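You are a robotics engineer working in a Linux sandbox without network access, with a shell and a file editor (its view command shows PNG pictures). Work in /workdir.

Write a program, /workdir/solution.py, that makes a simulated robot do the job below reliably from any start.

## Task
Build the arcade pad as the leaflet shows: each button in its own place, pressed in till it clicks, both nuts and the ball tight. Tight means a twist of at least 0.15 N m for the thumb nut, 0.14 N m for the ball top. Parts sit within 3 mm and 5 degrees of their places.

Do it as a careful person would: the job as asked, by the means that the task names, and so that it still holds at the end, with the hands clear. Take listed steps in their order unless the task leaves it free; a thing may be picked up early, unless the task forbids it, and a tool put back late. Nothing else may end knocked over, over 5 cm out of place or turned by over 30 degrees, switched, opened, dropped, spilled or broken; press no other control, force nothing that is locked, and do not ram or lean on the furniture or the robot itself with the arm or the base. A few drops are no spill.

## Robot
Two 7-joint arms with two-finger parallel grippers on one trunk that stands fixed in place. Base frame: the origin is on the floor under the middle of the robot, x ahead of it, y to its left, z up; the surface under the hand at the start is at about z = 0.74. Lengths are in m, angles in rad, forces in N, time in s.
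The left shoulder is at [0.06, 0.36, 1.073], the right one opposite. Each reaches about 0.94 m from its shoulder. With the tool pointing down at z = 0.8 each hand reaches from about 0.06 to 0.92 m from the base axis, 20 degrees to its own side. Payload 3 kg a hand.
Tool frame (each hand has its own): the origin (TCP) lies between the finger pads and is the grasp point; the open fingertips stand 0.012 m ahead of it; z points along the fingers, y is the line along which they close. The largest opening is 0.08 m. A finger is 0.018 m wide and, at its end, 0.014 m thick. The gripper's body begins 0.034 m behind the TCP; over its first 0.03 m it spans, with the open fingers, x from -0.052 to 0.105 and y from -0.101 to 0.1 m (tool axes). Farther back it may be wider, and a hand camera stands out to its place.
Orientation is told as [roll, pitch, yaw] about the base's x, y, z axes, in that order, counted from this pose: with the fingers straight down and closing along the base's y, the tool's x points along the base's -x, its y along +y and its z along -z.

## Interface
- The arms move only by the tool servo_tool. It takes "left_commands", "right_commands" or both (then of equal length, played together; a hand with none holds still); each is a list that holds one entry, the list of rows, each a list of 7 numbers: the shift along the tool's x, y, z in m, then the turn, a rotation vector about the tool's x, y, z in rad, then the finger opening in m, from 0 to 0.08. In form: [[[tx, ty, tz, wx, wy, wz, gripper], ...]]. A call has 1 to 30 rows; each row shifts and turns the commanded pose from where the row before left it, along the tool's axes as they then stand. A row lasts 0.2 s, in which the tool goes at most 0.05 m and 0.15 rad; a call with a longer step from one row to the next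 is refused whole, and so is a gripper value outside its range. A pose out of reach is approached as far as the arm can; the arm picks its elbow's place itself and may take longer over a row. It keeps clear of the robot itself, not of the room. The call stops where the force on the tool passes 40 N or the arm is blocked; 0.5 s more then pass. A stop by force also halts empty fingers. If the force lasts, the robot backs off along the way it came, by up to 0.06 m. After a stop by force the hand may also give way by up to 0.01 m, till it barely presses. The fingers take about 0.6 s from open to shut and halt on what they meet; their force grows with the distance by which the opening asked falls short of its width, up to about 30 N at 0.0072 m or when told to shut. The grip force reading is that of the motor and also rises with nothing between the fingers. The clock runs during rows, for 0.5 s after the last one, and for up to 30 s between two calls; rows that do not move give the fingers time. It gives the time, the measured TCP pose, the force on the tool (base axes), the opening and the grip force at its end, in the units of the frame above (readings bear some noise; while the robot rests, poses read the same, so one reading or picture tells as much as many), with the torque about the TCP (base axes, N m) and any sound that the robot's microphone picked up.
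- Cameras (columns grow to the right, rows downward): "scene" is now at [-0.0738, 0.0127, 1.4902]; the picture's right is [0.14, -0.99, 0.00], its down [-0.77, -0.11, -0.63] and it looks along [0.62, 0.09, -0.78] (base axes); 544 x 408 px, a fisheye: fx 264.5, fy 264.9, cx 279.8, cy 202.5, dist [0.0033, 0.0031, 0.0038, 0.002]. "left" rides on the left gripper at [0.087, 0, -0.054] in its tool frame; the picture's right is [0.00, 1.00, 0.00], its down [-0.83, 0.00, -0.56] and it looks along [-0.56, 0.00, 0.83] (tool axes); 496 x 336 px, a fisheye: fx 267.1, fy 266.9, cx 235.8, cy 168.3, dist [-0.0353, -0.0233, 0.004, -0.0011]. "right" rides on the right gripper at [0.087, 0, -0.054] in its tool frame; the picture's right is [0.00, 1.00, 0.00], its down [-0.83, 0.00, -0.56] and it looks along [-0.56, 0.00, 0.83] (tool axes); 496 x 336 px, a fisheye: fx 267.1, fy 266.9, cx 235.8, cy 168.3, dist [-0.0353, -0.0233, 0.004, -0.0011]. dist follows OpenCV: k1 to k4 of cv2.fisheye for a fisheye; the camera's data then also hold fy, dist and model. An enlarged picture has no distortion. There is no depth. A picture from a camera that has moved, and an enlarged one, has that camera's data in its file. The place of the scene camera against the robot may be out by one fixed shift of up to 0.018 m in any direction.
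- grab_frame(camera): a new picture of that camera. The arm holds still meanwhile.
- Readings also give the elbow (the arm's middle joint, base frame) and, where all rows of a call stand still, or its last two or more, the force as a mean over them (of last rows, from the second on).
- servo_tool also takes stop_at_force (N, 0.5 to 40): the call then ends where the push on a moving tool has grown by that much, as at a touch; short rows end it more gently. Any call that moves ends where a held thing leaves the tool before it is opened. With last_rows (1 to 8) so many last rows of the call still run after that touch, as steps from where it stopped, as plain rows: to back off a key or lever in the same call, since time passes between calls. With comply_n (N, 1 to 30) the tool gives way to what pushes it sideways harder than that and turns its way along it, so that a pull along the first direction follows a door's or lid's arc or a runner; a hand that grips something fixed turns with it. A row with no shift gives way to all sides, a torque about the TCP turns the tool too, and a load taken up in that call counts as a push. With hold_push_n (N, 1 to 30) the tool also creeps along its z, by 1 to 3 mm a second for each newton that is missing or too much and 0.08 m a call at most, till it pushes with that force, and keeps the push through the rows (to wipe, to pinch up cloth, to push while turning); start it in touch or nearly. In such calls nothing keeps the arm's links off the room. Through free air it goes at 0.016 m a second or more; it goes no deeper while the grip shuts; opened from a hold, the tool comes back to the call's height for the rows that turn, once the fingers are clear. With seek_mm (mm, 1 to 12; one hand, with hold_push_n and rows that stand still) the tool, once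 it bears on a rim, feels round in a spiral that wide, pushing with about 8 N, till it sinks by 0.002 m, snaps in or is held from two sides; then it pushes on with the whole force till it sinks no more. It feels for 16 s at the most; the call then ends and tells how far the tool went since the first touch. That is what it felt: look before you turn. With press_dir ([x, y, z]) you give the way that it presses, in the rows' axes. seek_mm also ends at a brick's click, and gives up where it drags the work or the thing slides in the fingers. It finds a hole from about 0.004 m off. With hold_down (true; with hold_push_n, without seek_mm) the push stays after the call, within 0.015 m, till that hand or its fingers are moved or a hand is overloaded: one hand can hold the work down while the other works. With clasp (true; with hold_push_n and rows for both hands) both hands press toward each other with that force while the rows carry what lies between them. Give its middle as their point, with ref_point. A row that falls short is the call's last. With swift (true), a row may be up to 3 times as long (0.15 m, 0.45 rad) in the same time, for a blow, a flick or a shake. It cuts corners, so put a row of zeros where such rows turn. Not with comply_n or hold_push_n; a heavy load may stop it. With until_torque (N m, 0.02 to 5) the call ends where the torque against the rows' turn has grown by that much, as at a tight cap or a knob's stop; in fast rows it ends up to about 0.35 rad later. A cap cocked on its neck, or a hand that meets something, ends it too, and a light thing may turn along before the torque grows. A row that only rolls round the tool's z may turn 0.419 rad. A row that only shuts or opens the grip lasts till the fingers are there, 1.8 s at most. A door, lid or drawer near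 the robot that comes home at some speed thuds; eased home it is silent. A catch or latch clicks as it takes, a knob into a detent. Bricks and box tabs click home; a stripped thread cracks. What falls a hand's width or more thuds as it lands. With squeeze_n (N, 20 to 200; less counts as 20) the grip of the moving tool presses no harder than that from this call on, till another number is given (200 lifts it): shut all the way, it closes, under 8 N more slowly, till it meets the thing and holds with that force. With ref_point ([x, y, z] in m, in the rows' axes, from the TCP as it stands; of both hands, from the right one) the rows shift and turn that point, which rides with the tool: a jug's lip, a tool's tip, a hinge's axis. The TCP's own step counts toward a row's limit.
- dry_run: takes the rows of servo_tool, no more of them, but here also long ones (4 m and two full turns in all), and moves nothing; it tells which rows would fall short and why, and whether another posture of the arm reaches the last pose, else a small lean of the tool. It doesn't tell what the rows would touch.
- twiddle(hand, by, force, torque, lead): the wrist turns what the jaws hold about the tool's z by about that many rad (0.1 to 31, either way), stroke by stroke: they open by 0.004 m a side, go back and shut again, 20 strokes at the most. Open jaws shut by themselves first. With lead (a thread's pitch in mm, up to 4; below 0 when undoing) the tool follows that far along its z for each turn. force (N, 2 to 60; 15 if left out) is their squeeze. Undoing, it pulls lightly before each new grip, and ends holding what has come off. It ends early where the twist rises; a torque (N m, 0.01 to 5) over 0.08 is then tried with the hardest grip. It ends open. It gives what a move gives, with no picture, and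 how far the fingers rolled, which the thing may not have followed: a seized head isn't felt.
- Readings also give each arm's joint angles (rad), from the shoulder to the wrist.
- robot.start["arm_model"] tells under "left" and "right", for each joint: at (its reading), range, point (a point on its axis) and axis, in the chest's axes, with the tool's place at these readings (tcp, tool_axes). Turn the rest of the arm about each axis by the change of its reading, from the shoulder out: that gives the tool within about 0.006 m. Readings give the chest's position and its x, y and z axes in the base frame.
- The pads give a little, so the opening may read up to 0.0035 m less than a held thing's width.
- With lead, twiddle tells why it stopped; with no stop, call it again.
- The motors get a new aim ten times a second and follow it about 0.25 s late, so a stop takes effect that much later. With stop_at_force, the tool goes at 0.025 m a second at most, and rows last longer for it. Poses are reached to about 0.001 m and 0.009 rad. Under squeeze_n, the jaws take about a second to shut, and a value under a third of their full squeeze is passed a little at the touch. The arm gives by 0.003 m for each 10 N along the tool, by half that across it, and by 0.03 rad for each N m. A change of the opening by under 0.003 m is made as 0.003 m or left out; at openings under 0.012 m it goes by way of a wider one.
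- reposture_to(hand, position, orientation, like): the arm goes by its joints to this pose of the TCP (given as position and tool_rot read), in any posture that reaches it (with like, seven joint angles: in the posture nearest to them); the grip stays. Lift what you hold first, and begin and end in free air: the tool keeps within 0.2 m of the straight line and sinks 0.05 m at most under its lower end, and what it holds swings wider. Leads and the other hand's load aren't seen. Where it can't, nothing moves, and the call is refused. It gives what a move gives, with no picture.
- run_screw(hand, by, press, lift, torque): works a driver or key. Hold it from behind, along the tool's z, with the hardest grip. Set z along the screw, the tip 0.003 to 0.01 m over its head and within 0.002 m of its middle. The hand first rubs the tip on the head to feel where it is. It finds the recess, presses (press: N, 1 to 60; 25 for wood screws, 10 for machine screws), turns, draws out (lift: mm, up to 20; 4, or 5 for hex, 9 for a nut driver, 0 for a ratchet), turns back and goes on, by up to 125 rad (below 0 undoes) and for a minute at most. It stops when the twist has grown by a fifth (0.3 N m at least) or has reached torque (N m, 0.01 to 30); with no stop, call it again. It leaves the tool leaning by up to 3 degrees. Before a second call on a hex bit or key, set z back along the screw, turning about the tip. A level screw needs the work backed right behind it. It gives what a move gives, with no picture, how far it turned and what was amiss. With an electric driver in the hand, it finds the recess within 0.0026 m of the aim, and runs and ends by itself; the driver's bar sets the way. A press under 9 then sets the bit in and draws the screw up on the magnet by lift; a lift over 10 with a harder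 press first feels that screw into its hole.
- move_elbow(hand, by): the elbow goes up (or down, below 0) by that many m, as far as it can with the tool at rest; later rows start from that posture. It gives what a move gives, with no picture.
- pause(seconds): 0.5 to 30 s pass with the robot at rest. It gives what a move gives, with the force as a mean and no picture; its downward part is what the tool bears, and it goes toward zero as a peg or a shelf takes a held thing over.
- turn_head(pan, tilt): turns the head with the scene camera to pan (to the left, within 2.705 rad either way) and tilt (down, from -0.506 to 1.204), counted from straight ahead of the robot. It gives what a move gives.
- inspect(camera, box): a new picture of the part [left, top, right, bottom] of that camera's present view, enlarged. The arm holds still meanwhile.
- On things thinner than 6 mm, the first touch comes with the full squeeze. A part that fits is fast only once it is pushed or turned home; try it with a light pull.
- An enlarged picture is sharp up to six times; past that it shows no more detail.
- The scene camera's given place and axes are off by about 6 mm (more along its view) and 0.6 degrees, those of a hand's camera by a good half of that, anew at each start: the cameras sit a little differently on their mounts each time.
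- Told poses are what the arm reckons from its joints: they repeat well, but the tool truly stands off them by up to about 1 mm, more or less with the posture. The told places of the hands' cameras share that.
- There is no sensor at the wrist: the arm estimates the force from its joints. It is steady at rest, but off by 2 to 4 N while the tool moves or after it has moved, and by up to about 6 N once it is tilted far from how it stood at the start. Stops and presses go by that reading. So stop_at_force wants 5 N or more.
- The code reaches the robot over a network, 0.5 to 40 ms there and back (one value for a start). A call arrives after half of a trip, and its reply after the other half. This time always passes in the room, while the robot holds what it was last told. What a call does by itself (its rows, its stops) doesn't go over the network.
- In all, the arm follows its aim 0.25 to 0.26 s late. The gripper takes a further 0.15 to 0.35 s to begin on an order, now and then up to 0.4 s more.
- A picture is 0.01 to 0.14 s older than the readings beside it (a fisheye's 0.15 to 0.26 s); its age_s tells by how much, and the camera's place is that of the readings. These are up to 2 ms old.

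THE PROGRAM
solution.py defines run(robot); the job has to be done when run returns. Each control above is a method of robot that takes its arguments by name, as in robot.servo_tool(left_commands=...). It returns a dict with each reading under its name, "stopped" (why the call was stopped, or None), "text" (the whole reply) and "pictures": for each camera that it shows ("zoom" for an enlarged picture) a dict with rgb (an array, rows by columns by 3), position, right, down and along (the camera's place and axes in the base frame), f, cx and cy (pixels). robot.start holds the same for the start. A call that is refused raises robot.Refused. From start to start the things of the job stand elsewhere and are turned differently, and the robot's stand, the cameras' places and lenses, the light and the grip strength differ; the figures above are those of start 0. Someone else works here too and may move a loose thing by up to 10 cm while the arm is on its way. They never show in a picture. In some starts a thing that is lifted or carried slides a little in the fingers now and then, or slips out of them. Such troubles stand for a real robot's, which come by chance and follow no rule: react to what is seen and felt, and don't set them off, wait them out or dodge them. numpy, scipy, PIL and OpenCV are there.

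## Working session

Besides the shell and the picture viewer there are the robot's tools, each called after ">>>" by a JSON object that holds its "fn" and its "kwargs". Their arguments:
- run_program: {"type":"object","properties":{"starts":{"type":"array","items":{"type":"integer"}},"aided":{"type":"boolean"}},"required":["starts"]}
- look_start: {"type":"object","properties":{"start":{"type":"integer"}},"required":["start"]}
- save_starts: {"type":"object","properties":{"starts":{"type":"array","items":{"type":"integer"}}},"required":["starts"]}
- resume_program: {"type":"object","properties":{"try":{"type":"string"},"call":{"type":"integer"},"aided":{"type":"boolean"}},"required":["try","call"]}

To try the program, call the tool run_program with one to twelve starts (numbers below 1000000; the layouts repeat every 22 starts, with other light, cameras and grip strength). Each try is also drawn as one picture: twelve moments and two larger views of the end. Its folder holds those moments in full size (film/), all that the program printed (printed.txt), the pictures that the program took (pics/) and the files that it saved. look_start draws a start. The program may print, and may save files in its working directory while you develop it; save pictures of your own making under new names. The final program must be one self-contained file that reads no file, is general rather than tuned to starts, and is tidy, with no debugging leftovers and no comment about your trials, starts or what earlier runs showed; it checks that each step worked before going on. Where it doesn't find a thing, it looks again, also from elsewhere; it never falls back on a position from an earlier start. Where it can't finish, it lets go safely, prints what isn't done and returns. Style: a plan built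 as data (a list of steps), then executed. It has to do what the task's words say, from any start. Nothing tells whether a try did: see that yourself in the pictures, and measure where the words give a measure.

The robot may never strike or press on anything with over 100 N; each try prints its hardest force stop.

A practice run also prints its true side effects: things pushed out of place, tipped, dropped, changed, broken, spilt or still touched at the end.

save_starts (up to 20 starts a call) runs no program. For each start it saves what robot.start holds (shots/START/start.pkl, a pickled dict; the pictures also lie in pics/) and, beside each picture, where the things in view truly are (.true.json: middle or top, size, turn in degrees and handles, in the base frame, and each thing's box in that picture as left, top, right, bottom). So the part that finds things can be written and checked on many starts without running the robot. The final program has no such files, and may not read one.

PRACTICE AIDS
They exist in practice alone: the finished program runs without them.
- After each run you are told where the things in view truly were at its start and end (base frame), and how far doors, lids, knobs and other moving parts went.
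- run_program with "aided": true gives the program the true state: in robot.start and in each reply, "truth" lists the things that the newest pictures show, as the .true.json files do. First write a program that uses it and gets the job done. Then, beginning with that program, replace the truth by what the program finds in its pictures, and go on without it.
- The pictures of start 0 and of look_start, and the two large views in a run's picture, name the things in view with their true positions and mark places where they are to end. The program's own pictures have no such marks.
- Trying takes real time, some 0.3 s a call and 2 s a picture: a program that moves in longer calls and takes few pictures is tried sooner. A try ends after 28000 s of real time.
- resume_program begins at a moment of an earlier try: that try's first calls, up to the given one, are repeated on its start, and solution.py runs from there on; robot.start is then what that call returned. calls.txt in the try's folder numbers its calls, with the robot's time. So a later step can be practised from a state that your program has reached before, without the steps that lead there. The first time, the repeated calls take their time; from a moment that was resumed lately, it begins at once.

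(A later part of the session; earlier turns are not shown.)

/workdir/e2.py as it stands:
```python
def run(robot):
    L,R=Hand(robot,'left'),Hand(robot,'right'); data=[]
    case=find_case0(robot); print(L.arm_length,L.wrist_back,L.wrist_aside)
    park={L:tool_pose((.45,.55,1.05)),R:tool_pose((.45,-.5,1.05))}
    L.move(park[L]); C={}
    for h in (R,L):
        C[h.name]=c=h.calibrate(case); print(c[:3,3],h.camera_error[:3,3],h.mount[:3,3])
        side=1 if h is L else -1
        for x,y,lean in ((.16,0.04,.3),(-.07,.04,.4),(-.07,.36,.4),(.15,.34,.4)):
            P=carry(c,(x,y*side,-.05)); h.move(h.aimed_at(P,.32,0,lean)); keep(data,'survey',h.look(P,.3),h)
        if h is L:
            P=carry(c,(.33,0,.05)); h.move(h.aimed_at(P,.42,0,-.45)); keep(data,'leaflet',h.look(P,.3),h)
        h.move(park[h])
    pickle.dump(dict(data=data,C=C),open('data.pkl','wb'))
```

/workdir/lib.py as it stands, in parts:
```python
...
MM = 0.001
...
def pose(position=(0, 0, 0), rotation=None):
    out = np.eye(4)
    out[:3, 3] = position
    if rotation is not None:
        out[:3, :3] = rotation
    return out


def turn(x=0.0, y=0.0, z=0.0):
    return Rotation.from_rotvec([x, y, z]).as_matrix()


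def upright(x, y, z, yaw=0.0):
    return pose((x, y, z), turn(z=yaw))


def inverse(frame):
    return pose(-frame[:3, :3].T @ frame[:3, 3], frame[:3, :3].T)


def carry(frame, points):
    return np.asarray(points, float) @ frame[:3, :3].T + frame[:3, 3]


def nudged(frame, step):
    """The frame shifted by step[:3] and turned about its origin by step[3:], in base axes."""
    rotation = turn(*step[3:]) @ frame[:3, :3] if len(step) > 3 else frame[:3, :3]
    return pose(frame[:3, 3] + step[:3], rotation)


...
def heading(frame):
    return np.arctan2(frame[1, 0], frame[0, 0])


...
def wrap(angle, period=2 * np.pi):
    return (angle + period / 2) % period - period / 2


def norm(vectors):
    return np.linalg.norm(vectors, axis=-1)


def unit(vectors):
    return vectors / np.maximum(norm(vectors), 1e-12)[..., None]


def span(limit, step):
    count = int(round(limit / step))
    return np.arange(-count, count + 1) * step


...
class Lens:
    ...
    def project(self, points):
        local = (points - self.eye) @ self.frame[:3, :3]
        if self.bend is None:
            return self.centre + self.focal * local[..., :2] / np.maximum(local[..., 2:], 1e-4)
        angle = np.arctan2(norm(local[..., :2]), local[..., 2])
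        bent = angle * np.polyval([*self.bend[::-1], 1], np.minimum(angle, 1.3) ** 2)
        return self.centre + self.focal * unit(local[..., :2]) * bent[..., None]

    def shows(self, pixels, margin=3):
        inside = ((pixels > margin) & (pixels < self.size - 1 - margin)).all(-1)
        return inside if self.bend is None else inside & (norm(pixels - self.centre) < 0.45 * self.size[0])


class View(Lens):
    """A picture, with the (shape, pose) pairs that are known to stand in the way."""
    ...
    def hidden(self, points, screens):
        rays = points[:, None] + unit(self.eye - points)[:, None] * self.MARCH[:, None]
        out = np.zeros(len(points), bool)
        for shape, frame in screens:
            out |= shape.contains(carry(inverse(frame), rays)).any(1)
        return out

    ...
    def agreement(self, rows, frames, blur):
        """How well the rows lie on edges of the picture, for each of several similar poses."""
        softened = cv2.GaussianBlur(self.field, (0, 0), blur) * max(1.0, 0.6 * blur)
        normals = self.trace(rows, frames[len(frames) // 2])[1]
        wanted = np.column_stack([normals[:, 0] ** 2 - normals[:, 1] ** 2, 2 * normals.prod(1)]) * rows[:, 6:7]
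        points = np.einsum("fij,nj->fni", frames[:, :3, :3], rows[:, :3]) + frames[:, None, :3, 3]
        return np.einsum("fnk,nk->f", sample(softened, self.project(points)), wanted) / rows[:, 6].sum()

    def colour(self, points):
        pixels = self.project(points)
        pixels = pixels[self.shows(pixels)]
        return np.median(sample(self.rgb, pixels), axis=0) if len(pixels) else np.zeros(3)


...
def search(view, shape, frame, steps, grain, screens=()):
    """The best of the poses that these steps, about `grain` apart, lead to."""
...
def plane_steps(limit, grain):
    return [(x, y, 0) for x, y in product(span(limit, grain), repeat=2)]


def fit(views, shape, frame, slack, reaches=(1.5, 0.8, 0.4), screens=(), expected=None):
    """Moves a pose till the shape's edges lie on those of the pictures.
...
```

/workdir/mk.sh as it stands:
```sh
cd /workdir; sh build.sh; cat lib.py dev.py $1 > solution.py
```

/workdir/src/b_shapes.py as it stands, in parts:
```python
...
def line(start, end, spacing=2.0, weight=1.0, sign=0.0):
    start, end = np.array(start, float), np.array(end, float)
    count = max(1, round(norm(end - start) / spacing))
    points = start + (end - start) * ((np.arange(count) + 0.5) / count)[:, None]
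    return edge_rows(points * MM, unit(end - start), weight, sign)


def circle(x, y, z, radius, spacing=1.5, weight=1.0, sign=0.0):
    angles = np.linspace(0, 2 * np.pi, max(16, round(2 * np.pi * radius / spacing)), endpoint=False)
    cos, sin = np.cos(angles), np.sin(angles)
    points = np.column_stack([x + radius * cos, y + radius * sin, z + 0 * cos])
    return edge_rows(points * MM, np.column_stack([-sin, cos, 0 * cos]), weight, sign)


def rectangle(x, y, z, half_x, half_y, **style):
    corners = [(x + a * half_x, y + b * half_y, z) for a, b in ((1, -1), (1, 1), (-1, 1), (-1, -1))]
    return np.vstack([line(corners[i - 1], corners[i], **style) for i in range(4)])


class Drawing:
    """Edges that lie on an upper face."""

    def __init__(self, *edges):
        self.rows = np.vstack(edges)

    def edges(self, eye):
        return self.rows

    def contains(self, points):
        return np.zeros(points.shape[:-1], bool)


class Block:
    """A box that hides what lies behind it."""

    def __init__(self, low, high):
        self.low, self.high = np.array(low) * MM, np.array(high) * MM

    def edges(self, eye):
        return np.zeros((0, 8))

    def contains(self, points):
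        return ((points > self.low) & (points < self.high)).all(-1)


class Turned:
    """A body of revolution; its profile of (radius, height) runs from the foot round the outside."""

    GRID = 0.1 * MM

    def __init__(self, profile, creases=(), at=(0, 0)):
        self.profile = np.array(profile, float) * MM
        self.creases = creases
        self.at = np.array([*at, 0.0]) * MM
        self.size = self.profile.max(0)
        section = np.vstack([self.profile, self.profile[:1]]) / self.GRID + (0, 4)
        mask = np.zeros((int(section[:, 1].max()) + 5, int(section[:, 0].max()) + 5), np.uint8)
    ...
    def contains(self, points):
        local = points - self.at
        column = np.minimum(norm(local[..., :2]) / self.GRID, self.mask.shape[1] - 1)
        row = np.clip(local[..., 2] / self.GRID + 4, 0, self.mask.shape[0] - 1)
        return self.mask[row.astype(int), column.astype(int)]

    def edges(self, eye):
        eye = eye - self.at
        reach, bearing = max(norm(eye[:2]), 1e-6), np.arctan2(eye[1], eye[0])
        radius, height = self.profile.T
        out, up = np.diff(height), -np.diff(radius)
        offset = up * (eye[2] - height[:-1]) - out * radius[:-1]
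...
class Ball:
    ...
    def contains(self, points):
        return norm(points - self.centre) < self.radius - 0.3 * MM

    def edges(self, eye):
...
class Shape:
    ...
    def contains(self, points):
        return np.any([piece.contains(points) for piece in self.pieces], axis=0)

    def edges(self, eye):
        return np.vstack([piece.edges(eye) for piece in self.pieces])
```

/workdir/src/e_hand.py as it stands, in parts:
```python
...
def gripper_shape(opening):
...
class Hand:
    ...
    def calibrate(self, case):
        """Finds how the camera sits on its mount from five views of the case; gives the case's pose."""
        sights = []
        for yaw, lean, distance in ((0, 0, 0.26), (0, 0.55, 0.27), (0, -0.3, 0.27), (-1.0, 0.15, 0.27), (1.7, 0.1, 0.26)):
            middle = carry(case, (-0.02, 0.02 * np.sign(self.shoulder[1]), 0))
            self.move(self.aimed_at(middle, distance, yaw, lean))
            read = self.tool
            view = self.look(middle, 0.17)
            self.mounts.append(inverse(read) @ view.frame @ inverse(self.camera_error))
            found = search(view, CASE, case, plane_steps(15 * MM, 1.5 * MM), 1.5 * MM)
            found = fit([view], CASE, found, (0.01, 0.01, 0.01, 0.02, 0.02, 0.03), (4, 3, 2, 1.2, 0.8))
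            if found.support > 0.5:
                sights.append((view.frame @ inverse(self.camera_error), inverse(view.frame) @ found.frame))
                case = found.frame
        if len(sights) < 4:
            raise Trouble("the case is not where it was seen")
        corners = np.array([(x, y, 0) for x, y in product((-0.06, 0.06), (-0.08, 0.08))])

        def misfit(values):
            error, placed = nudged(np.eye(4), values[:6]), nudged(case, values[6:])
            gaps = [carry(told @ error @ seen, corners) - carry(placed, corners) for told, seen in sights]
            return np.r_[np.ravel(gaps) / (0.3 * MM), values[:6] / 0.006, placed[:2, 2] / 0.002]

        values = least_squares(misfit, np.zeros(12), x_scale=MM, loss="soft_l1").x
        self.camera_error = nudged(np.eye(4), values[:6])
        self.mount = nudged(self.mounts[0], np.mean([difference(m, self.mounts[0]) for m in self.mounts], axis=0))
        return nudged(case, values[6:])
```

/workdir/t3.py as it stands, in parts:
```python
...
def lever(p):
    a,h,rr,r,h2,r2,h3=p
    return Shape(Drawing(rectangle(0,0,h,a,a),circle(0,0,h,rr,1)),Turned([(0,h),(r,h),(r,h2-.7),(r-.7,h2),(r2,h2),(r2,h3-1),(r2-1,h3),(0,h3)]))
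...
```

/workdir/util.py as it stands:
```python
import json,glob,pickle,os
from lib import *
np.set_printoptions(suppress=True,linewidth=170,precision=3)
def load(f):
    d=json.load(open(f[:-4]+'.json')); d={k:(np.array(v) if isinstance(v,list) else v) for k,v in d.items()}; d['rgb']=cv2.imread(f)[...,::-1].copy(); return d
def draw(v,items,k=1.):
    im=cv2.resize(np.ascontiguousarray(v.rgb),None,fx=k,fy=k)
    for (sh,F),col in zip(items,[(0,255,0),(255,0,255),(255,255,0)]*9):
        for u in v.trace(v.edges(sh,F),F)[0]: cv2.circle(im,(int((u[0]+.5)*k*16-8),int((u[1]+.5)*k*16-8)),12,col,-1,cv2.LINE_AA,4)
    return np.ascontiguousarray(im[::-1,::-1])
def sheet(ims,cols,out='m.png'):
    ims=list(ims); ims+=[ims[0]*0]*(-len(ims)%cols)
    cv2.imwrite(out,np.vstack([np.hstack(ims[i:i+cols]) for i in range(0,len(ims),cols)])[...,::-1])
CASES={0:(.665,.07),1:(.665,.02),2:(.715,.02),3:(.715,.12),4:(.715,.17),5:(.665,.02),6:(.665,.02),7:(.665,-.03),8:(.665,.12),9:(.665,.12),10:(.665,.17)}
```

```bash
cd /workdir && python - <<'E'
import re
s=open('src/b_shapes.py').read()
s=s.replace('''    def contains(self, points):
        return np.zeros(points.shape[:-1], bool)


class Block:
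    """A box that hides what lies behind it."""

    def __init__(self, low, high):
        self.low, self.high = np.array(low) * MM, np.array(high) * MM

    def edges(self, eye):
        return np.zeros((0, 8))

    def contains(self, points):
        return ((points > self.low) & (points < self.high)).all(-1)
''','''    def contains(self, points):
        return np.zeros(points.shape[:-1], bool)

    def distance(self, points):
        return np.ones(points.shape[:-1])


class Block:
    """A box that hides what lies behind it and that the hands keep clear of."""

    def __init__(self, low, high):
        self.low, self.high = np.array(low) * MM, np.array(high) * MM

    def edges(self, eye):
        return np.zeros((0, 8))

    def contains(self, points):
        return ((points > self.low) & (points < self.high)).all(-1)

    def distance(self, points):
        return outside_by(np.maximum(self.low - points, points - self.high))

    def skin(self, spacing):
        """Points spread over the faces."""
        ticks = [np.linspace(a, b, int((b - a) / spacing) + 2) for a, b in zip(self.low, self.high)]
        points = np.array(list(product(*ticks)))
        return points[self.distance(points) > -1e-6]
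''')
s=s.replace('''class Drawing:''','''def outside_by(gaps):
    """Signed distance from a body, given the distances beyond its bounds in square directions."""
    return norm(np.maximum(gaps, 0)) + np.minimum(gaps.max(-1), 0)


class Drawing:''')
s=s.replace('''        return self.mask[row.astype(int), column.astype(int)]
''','''        return self.mask[row.astype(int), column.astype(int)]

    def distance(self, points):
        local = points - self.at
        height = np.maximum(local[..., 2] - self.size[1], -local[..., 2])
        return outside_by(np.stack([norm(local[..., :2]) - self.size[0], height], axis=-1))
''')
s=s.replace('''        return norm(points - self.centre) < self.radius - 0.3 * MM
''','''        return self.distance(points) < -0.3 * MM

    def distance(self, points):
        return norm(points - self.centre) - self.radius
''')
s=s.replace('''        return np.any([piece.contains(points) for piece in self.pieces], axis=0)
''','''        return np.any([piece.contains(points) for piece in self.pieces], axis=0)

    def distance(self, points):
        return np.min([piece.distance(points) for piece in self.pieces], axis=0)
''')
open('src/b_shapes.py','w').write(s)
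s=open('src/e_hand.py').read()
s=s.replace('''            found = search(view, CASE, case, plane_steps(15 * MM, 1.5 * MM), 1.5 * MM)
            found = fit([view], CASE, found, (0.01, 0.01, 0.01, 0.02, 0.02, 0.03), (4, 3, 2, 1.2, 0.8))
            if found.support > 0.5:''','''            found = sight_case(view, case)
            if found.support > 0.7:''')
open('src/e_hand.py','w').write(s)
E
cat > src/d_parts.py <<'E'
# ---------------------------------------------------------------- the kit
# A part's origin is the middle of its foot. The case's origin is the middle of its top; its x runs
# to the row of small buttons and its y to the lever.

CASE_HEIGHT = 51.5 * MM
LEVER_AT = (0, 95)
STUDS = ((47, 95), (-47, 95))
SMALL_HOLES = ((68, -45), (68, -85), (68, -125))
LARGE_HOLES = ((8, -5), (-34, -5), (20, -45), (-22, -45), (20, -85), (-22, -85), (14, -125), (-28, -125))

CASE_FACE = Drawing(
    rectangle(0, 0, 0, 90.75, 156.1, spacing=4, sign=-1), rectangle(0, 0, 0, 89.2, 154.08, spacing=4, sign=1),
    rectangle(0, 0, 0, 95, 160, spacing=4), rectangle(*LEVER_AT, 0, 26.75, 26.75, spacing=3),
    *(circle(*at, 0, 11.85, 2.5) for at in SMALL_HOLES), *(circle(*at, 0, 14.93, 2.5) for at in LARGE_HOLES))
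CASE = Shape(CASE_FACE)
CASE_BODY = Shape(Block((-95, -160, -52), (95, 160, 0)), *(Turned([(0, 0), (3, 0), (3, 14), (0, 14)], at=at) for at in STUDS))

LEAFLET_LEAN = np.radians(60)
LEAFLET = Shape(
    Drawing(rectangle(150, 0, 0, 150, 211, spacing=8), rectangle(44.3, -151, 0, 27, 46, spacing=3),
            *(line((x, -202, 0), (x, 202, 0), 8) for x in (94.5, 183)),
            *(line((6, y, 0), (271, y, 0), 8) for y in (-101, 0, 101))),
    Block((-3, -213, -150), (302, 213, 0)))

STAND_TOP = Drawing(rectangle(0, 0, 6, 85, 29))
STAND = Shape(STAND_TOP, Block((-85, -29, 0), (85, 29, 5.5)),
              *(Turned([(0, 0), (3, 0), (3, 26), (0, 26)], at=(x, 0)) for x in (-60, 60)))


@dataclass(eq=False)
class Kind:
    """What parts of one shape have in common; lengths in mm."""
    shape: Shape
    outline: np.ndarray     # a flat edge to seek it by
    painted: np.ndarray     # points that show its colour
    rest: float = 0.0       # height of its foot over the table as it is laid out
    period: float = 0.0     # turn after which it looks the same; 0 for a round part


def button_kind(body, flange, cap, top):
    dome = [(cap * r, 28 + (top - 28) * z) for r, z in ((1, 0), (0.93, 0.37), (0.7, 0.71), (0.4, 0.92), (0, 1))]
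    profile = [(0, 0), (body - 0.8, 0), (body, 0.8), (body, 20), (flange, 20), (flange, 22.4), (flange - 0.5, 23.5),
               (flange - 1.6, 24), (cap, 24), *dome]
    return Kind(Shape(Turned(profile, creases=(8, 9))), circle(0, 0, 22, flange), circle(0, 0, 27, 0.7 * cap))


LARGE_BUTTON = button_kind(14.45, 16.6, 12.07, 31)
SMALL_BUTTON = button_kind(11.45, 13.7, 9.12, 30.5)
LEVER = Kind(
    Shape(Drawing(rectangle(0, 0, 20.2, 26, 26), circle(0, 0, 20.2, 8.62, 1)), Block((-25.7, -25.7, 0), (25.7, 25.7, 19.9)),
          Turned([(0, 20), (4.43, 20), (4.43, 58.1), (3.7, 58.8), (2.76, 58.8), (2.76, 68.1), (1.8, 69.1), (0, 69.1)])),
    np.vstack([rectangle(0, 0, 20.2, 26, 26), circle(0, 0, 20.2, 8.62, 1)]), circle(0, 0, 20, 18), period=np.pi / 2)
PLATE_TOP = np.vstack([rectangle(0, 0, 5, 61.9, 27.6), circle(0, 0, 5, 7.8, 1), *(circle(x, 0, 5, 3.7, 1) for x in (-47, 47))])
PLATE = Kind(Shape(Drawing(PLATE_TOP), Block((-61.6, -27.3, 0), (61.6, 27.3, 4.7))), PLATE_TOP, circle(0, 0, 5, 18),
             rest=14, period=np.pi)
NUT = Kind(Shape(Turned([(3.26, 0), (6, 0), (6, 5), (10.46, 5), (10.46, 15), (9.46, 16), (3.26, 16), (3.26, 0)], creases=(5, 6))),
           np.vstack([circle(0, 0, 15, 10.46), circle(0, 0, 15, 3.26)]), circle(0, 0, 15, 7))
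SLEEVE = Kind(Shape(Turned([(4.85, 0), (5.95, 0), (6.75, 0.8), (6.75, 37.2), (5.95, 38), (4.85, 38), (4.85, 0)], creases=(5,))),
              circle(0, 0, 37, 6.4), line((0, 0, 5), (0, 0, 35)))
WASHER = Kind(Shape(Turned([(7.38, 0), (19, 0), (19, 3), (7.38, 3), (7.38, 0)], creases=(3,))),
              circle(0, 0, 2, 19), circle(0, 0, 3, 14), rest=20)
BALL = Kind(Shape(Ball(17.4, 15.7)), circle(0, 0, 15.7, 18), circle(0, 0, 15.7, 9))


def sight_case(view, case):
    """The case's pose as a camera sees it whose own place is only roughly known."""
    steps = [(*shift, 0, 0, yaw) for shift in plane_steps(15 * MM, 1.5 * MM) for yaw in span(0.024, 0.008)]
    starts = [nudged(case, unit(case[:3, 3] - view.eye) * depth) for depth in span(20 * MM, 4 * MM)]
    fits = [fit([view], CASE, search(view, CASE, start, steps, 1.5 * MM), (0.01, 0.01, 0.01, 0.02, 0.02, 0.03), (3, 2, 1.2, 0.8))
            for start in starts]
    return max(fits, key=lambda found: found.support)


E
sh mk.sh e2.py; cat > t7.py <<'E'
from util import *
import time
ims=[]
for i in (0,1,2,3,4,5,6,7,8,10):
    A=pickle.load(open(f'runs/008_start{i}/data.pkl','rb')); c=A['C']['right']; d=A['data'][8]
    v=View(d['pic'],d['frame'],[(gripper_shape(.08),d['tool'])]); t=time.time()
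    F=c@pose((.25,0,.003-CASE_HEIGHT),turn(y=-LEAFLET_LEAN))
    steps=[(x,y,0,0,0,w) for x,y,w in product(span(.09,.005),span(.18,.005),span(.24,.03))]
    F=search(v,LEAFLET,F,steps,.005); r=fit([v],LEAFLET,F,(.01,.01,.001,0,0,.05),(6,4,2))
    print(i,carry(inverse(c),r.frame[:3,3])*1000,np.degrees(heading(r.frame)),round(r.support,2),time.time()-t); ims.append(draw(v,[(LEAFLET,r.frame)],.64))
sheet(ims,5)
E
python t7.py
```

```text
0 [222.392  25.645 -46.069] 4.454521418708087 0.83 2.7738895416259766
1 [228.213 159.627 -46.551] -11.6212047062148 0.81 2.3313560485839844
2 [249.398  82.897 -44.305] 3.4498380406303406 0.66 2.374037027359009
3 [ 245.008 -126.793  -48.525] 5.999971629514623 0.45 2.4199109077453613
4 [238.988  96.295 -48.905] -11.884679717682747 0.66 2.4480221271514893
5 [224.036  39.474 -47.198] 0.9460602266629813 0.87 2.5633580684661865
6 [244.241  21.018 -47.235] 12.639270559227572 0.75 2.2927405834198
7 [203.364 113.296 -47.808] 6.54496294602019 0.82 2.228745222091675
8 [238.916  69.156 -46.207] 2.595247624094536 0.81 2.1668665409088135
10 [238.633  98.648 -46.526] 12.561368897852422 0.81 2.075719118118286
```

View /workdir/m.png

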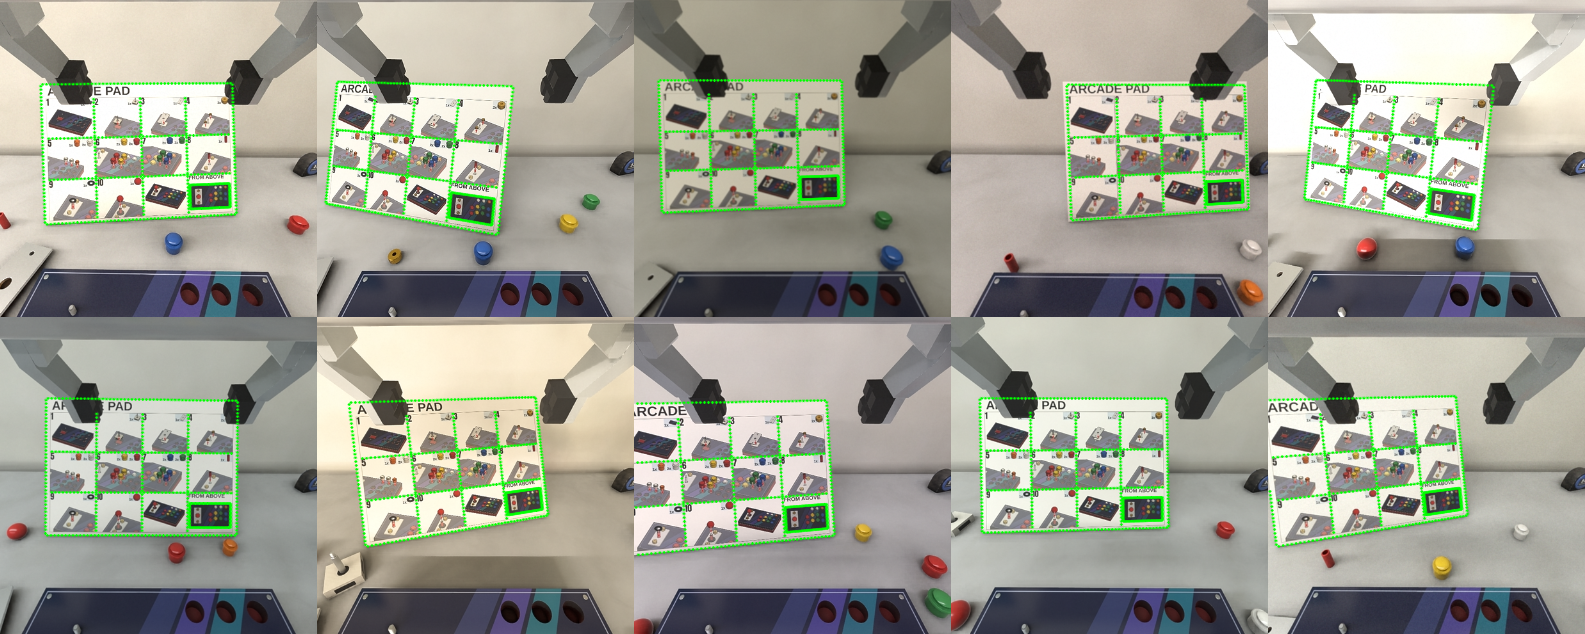

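>>> {"fn": "run_program", "kwargs": {"starts": [2,3,9]}}

```text
start 2: the program ran to its end; ended at 95 s after 41 calls; force stops 0; side effects: none; picture: runs/009_start2/film.png
truly, at the start (base frame, m): lever unit middle [0.555, 0.154, 0.774], turned 18.0 degrees; lever plate middle [0.774, 0.254, 0.756], turned -112.0 degrees; shaft sleeve middle [0.549, 0.298, 0.759], turned 1.0 degrees; dust washer middle [0.725, 0.361, 0.761], turned -91.0 degrees; thumb nut middle [0.84, 0.456, 0.748], turned 46.0 degrees; thumb nut middle [0.577, 0.499, 0.748], turned -47.0 degrees; ball top middle [0.628, 0.439, 0.756], turned 40.0 degrees; large red pushbutton middle [0.527, 0.033, 0.755], turned -67.0 degrees; large red pushbutton middle [0.81, -0.337, 0.755], turned -172.0 degrees; large yellow pushbutton middle [0.663, -0.266, 0.755], turned 104.0 degrees; large yellow pushbutton middle [0.75, -0.221, 0.755], turned -76.0 degrees; large green pushbutton middle [0.639, -0.415, 0.755], turned -33.0 degrees; large green pushbutton middle [0.928, -0.174, 0.755], turned -154.0 degrees; large blue pushbutton middle [0.85, -0.151, 0.755], turned 15.0 degrees; large blue pushbutton middle [0.562, -0.067, 0.755], turned 93.0 degrees; small white pushbutton middle [0.55, -0.158, 0.755], turned 174.0 degrees
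truly, at the end (base frame, m): lever unit middle [0.555, 0.154, 0.774], turned 18.0 degrees; lever plate middle [0.774, 0.254, 0.756], turned -112.0 degrees; shaft sleeve middle [0.549, 0.298, 0.759], turned 1.0 degrees; dust washer middle [0.725, 0.361, 0.761], turned -91.0 degrees; thumb nut middle [0.84, 0.456, 0.748], turned 46.0 degrees; thumb nut middle [0.577, 0.499, 0.748], turned -47.0 degrees; ball top middle [0.628, 0.439, 0.756], turned 40.0 degrees; large red pushbutton middle [0.527, 0.033, 0.755], turned -67.0 degrees; large red pushbutton middle [0.81, -0.337, 0.755], turned -172.0 degrees; large yellow pushbutton middle [0.663, -0.266, 0.755], turned 104.0 degrees; large yellow pushbutton middle [0.75, -0.221, 0.755], turned -76.0 degrees; large green pushbutton middle [0.639, -0.415, 0.755], turned -33.0 degrees; large green pushbutton middle [0.928, -0.174, 0.755], turned -154.0 degrees; large blue pushbutton middle [0.85, -0.151, 0.755], turned 15.0 degrees; large blue pushbutton middle [0.562, -0.067, 0.755], turned 93.0 degrees; small white pushbutton middle [0.55, -0.158, 0.755], turned 174.0 degrees
0.7192828192886218 0.20702238 0.08805307086765117
[0.7151 0.02   0.7915] [-0.0001 -0.0027 -0.0004] [ 0.0865  0.0004 -0.053 ]
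[0.7155 0.0204 0.791 ] [ 0.0007 -0.0039 -0.0027] [ 0.0865  0.0002 -0.0527]

start 3: the program ran to its end; ended at 94 s after 41 calls; force stops 0; side effects: none; picture: runs/009_start3/film.png
truly, at the start (base frame, m): lever unit middle [0.551, 0.148, 0.774], turned 179.0 degrees; lever plate middle [0.679, 0.336, 0.756], turned -80.0 degrees; shaft sleeve middle [0.839, 0.278, 0.759], turned -14.0 degrees; dust washer middle [0.813, 0.48, 0.761], turned -69.0 degrees; thumb nut middle [0.567, 0.423, 0.748], turned -113.0 degrees; thumb nut middle [0.601, 0.535, 0.748], turned -142.0 degrees; ball top middle [0.642, 0.426, 0.756], turned 91.0 degrees; large red pushbutton middle [0.785, -0.346, 0.755], turned -40.0 degrees; large red pushbutton middle [0.706, -0.213, 0.755], turned 80.0 degrees; large yellow pushbutton middle [0.935, -0.258, 0.755], turned -180.0 degrees; large yellow pushbutton middle [0.806, -0.189, 0.755], turned -26.0 degrees; large green pushbutton middle [0.648, -0.194, 0.755], turned -119.0 degrees; large green pushbutton middle [0.547, -0.206, 0.755], turned 102.0 degrees; large blue pushbutton middle [0.621, -0.283, 0.755], turned 83.0 degrees; large blue pushbutton middle [0.554, 0.064, 0.755], turned 55.0 degrees; small white pushbutton middle [0.519, -0.044, 0.755], turned 98.0 degrees
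truly, at the end (base frame, m): lever unit middle [0.551, 0.148, 0.774], turned 179.0 degrees; lever plate middle [0.679, 0.336, 0.756], turned -80.0 degrees; shaft sleeve middle [0.839, 0.278, 0.759], turned -14.0 degrees; dust washer middle [0.813, 0.48, 0.761], turned -69.0 degrees; thumb nut middle [0.567, 0.423, 0.748], turned -113.0 degrees; thumb nut middle [0.601, 0.535, 0.748], turned -142.0 degrees; ball top middle [0.642, 0.426, 0.756], turned 91.0 degrees; large red pushbutton middle [0.785, -0.346, 0.755], turned -40.0 degrees; large red pushbutton middle [0.706, -0.213, 0.755], turned 80.0 degrees; large yellow pushbutton middle [0.935, -0.258, 0.755], turned -180.0 degrees; large yellow pushbutton middle [0.806, -0.189, 0.755], turned -26.0 degrees; large green pushbutton middle [0.648, -0.194, 0.755], turned -119.0 degrees; large green pushbutton middle [0.547, -0.206, 0.755], turned 102.0 degrees; large blue pushbutton middle [0.621, -0.283, 0.755], turned 83.0 degrees; large blue pushbutton middle [0.554, 0.064, 0.755], turned 55.0 degrees; small white pushbutton middle [0.519, -0.044, 0.755], turned 98.0 degrees
0.7194344587142227 0.20697048 0.08792373557426963
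[0.7146 0.1194 0.7915] [-0.0003  0.0012 -0.0058] [ 0.0873  0.0001 -0.0531]
[0.715  0.1197 0.7909] [ 0.0058 -0.0006  0.0063] [ 0.087  -0.     -0.0525]

start 9: the program ran to its end; ended at 94 s after 41 calls; force stops 0; side effects: none; picture: runs/009_start9/film.png
truly, at the start (base frame, m): lever unit middle [0.51, 0.309, 0.774], turned -22.0 degrees; lever plate middle [0.669, 0.358, 0.756], turned -101.0 degrees; shaft sleeve middle [0.484, 0.377, 0.759], turned 130.0 degrees; dust washer middle [0.691, 0.463, 0.761], turned -100.0 degrees; thumb nut middle [0.472, 0.516, 0.748], turned -109.0 degrees; thumb nut middle [0.69, 0.561, 0.748], turned 68.0 degrees; ball top middle [0.829, 0.396, 0.756], turned -33.0 degrees; large red pushbutton middle [0.668, -0.188, 0.755], turned -27.0 degrees; large red pushbutton middle [0.499, 0.111, 0.755], turned 129.0 degrees; large yellow pushbutton middle [0.804, -0.057, 0.755], turned -137.0 degrees; large yellow pushbutton middle [0.788, -0.19, 0.755], turned 134.0 degrees; large green pushbutton middle [0.514, 0.041, 0.755], turned -36.0 degrees; large green pushbutton middle [0.685, -0.36, 0.755], turned -93.0 degrees; large blue pushbutton middle [0.493, -0.116, 0.755], turned 121.0 degrees; large blue pushbutton middle [0.57, -0.212, 0.755], turned 123.0 degrees; small white pushbutton middle [0.553, -0.147, 0.755], turned 110.0 degrees
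truly, at the end (base frame, m): lever unit middle [0.51, 0.309, 0.774], turned -22.0 degrees; lever plate middle [0.669, 0.358, 0.756], turned -101.0 degrees; shaft sleeve middle [0.484, 0.377, 0.759], turned 130.0 degrees; dust washer middle [0.691, 0.463, 0.761], turned -100.0 degrees; thumb nut middle [0.472, 0.516, 0.748], turned -109.0 degrees; thumb nut middle [0.69, 0.561, 0.748], turned 68.0 degrees; ball top middle [0.829, 0.396, 0.756], turned -33.0 degrees; large red pushbutton middle [0.668, -0.188, 0.755], turned -27.0 degrees; large red pushbutton middle [0.499, 0.111, 0.755], turned 129.0 degrees; large yellow pushbutton middle [0.804, -0.057, 0.755], turned -137.0 degrees; large yellow pushbutton middle [0.788, -0.19, 0.755], turned 134.0 degrees; large green pushbutton middle [0.514, 0.041, 0.755], turned -36.0 degrees; large green pushbutton middle [0.685, -0.36, 0.755], turned -93.0 degrees; large blue pushbutton middle [0.493, -0.116, 0.755], turned 121.0 degrees; large blue pushbutton middle [0.57, -0.212, 0.755], turned 123.0 degrees; small white pushbutton middle [0.553, -0.147, 0.755], turned 110.0 degrees
0.7194631387272453 0.20697712000000001 0.08791751241911705
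[0.6657 0.1194 0.7919] [0.0024 0.0011 0.0002] [ 0.0868 -0.0006 -0.053 ]
[0.6645 0.119  0.7906] [0.0018 0.0013 0.0116] [ 0.0866 -0.0002 -0.0528]
```

```bash
cd /workdir && for i in 2 3 9; do cp runs/009_start$i/data.pkl runs/008_start$i/data.pkl; done; cat >> util.py <<'E'
T=pickle.load(open('/workdir/truth.pkl','rb'))
def kind_of(n):
    for k,v in (('large',LARGE_BUTTON),('small',SMALL_BUTTON),('lever unit',LEVER),('plate',PLATE),('nut',NUT),('sleeve',SLEEVE),('washer',WASHER),('ball',BALL)):
        if k in n: return v
def survey(i):
    A=pickle.load(open(f'/workdir/runs/008_start{i}/data.pkl','rb'))
    return [View(d['pic'],d['frame'],[(gripper_shape(.08),d['tool'])]) for d in A['data']],A['C']['right']
def true_frame(t): return upright(*t['centre'][:2],t['foot_top_z'][0],np.radians(t['yaw']+(90 if 'plate' in t['name'] else 0)))
E
cat > t8.py <<'E'
from util import *
import colorsys,collections
S=collections.defaultdict(list)
for i in range(11):
    V,c=survey(i)
    for v in V:
        px=v.rgb[::6,::6].reshape(-1,3).astype(float); b=px.sum(1); px=px[(b>np.percentile(b,40))&(px.max(1)<250)]; grey=np.median(px,0)
        for t in T[i]:
            k=kind_of(t['name']); F=true_frame(t); P=carry(F,k.painted[:,:3])
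            if not v.shows(v.project(P),5).all() or v.hidden(P,v.screens+[(CASE_BODY,c)]).any() or v.project(P)[:,1].max()>400: continue
            col=v.colour(P)/grey; h,s,val=colorsys.rgb_to_hsv(*col)
            r=fit([v],k.shape,F,(.002,.002,.0005,0,0,.03 if k.period else 0),(2,1),[(CASE_BODY,c)])
            rows=v.edges(k.shape,r.frame,[(CASE_BODY,c)])
            S[t['name']].append((wrap(h*360,360),s,val,r.support,v.agreement(rows,r.frame[None],.7)[0] if len(rows)>5 else 0,norm(r.frame[:2,3]-F[:2,3])*1000))
for n,a in S.items():
    a=np.array(a); print(n.ljust(24),len(a),*[np.percentile(a[:,j],[0,5,50,95,100]).round(0 if j==0 else 2) for j in range(5)],a[:,5].mean().round(1))
E
python t8.py
```

```text
large red pushbutton     57 [1. 2. 2. 3. 3.] [0.6  0.68 0.7  0.73 0.74] [0.86 0.94 1.09 1.19 1.2 ] [0.63 0.66 0.79 0.95 0.98] [0.73 0.74 0.85 0.9  0.92] 0.8
large blue pushbutton    47 [-142. -141. -140. -139. -139.] [0.6  0.62 0.65 0.67 0.69] [0.86 0.9  1.02 1.13 1.18] [0.46 0.56 0.8  0.92 0.99] [0.51 0.71 0.84 0.91 0.93] 0.9
lever unit               26 [-148.   34.   45.  129.  178.] [0.01 0.01 0.04 0.06 0.09] [0.91 1.02 1.19 1.41 1.45] [0.74 0.76 0.85 0.9  0.91] [0.44 0.5  0.66 0.72 0.73] 1.0
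lever plate              50 [-178. -159.   38.  149.  178.] [0.   0.01 0.02 0.06 0.06] [0.42 0.65 1.03 1.39 1.46] [0.35 0.38 0.74 0.99 1.  ] [0.2  0.38 0.79 0.96 0.97] 1.0
large yellow pushbutton  58 [46. 47. 48. 49. 57.] [0.53 0.68 0.73 0.76 0.77] [0.96 1.12 1.29 1.39 1.41] [0.57 0.64 0.75 0.89 0.95] [0.58 0.72 0.86 0.92 0.93] 0.9
large green pushbutton   53 [-137.  125.  128.  130.  131.] [0.04 0.39 0.49 0.52 0.53] [0.31 0.7  0.84 0.91 0.95] [0.22 0.51 0.76 0.87 0.87] [0.13 0.45 0.8  0.87 0.9 ] 0.9
small white pushbutton   28 [-162. -148.   31.   79.  121.] [0.   0.   0.02 0.05 0.08] [0.35 0.65 1.34 1.45 1.47] [0.12 0.34 0.79 0.95 0.96] [0.   0.19 0.73 0.83 0.84] 0.9
shaft sleeve             25 [-2. -1.  2.  3.  4.] [0.55 0.59 0.65 0.78 1.  ] [0.08 0.18 0.64 0.85 1.07] [0.26 0.49 0.77 0.85 0.88] [0.83 0.84 0.92 0.94 0.95] 0.7
thumb nut                39 [-146.   25.   42.   66.   73.] [0.04 0.09 0.71 0.78 0.8 ] [0.65 0.69 0.9  1.38 1.49] [0.46 0.62 0.83 0.95 0.96] [0.63 0.71 0.87 0.92 0.93] 0.9
dust washer              22 [-167. -154. -116.   63.   65.] [0.   0.   0.02 0.04 0.04] [0.24 0.24 0.3  0.45 0.63] [0.74 0.76 0.87 1.   1.  ] [0.87 0.9  0.92 0.94 0.95] 0.9
ball top                 28 [-154. -121.    2.    3.    3.] [0.01 0.03 0.7  0.73 0.75] [0.35 0.39 0.99 1.1  1.13] [0.17 0.19 0.53 0.85 0.88] [0.03 0.08 0.85 0.97 0.98] 0.7
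```

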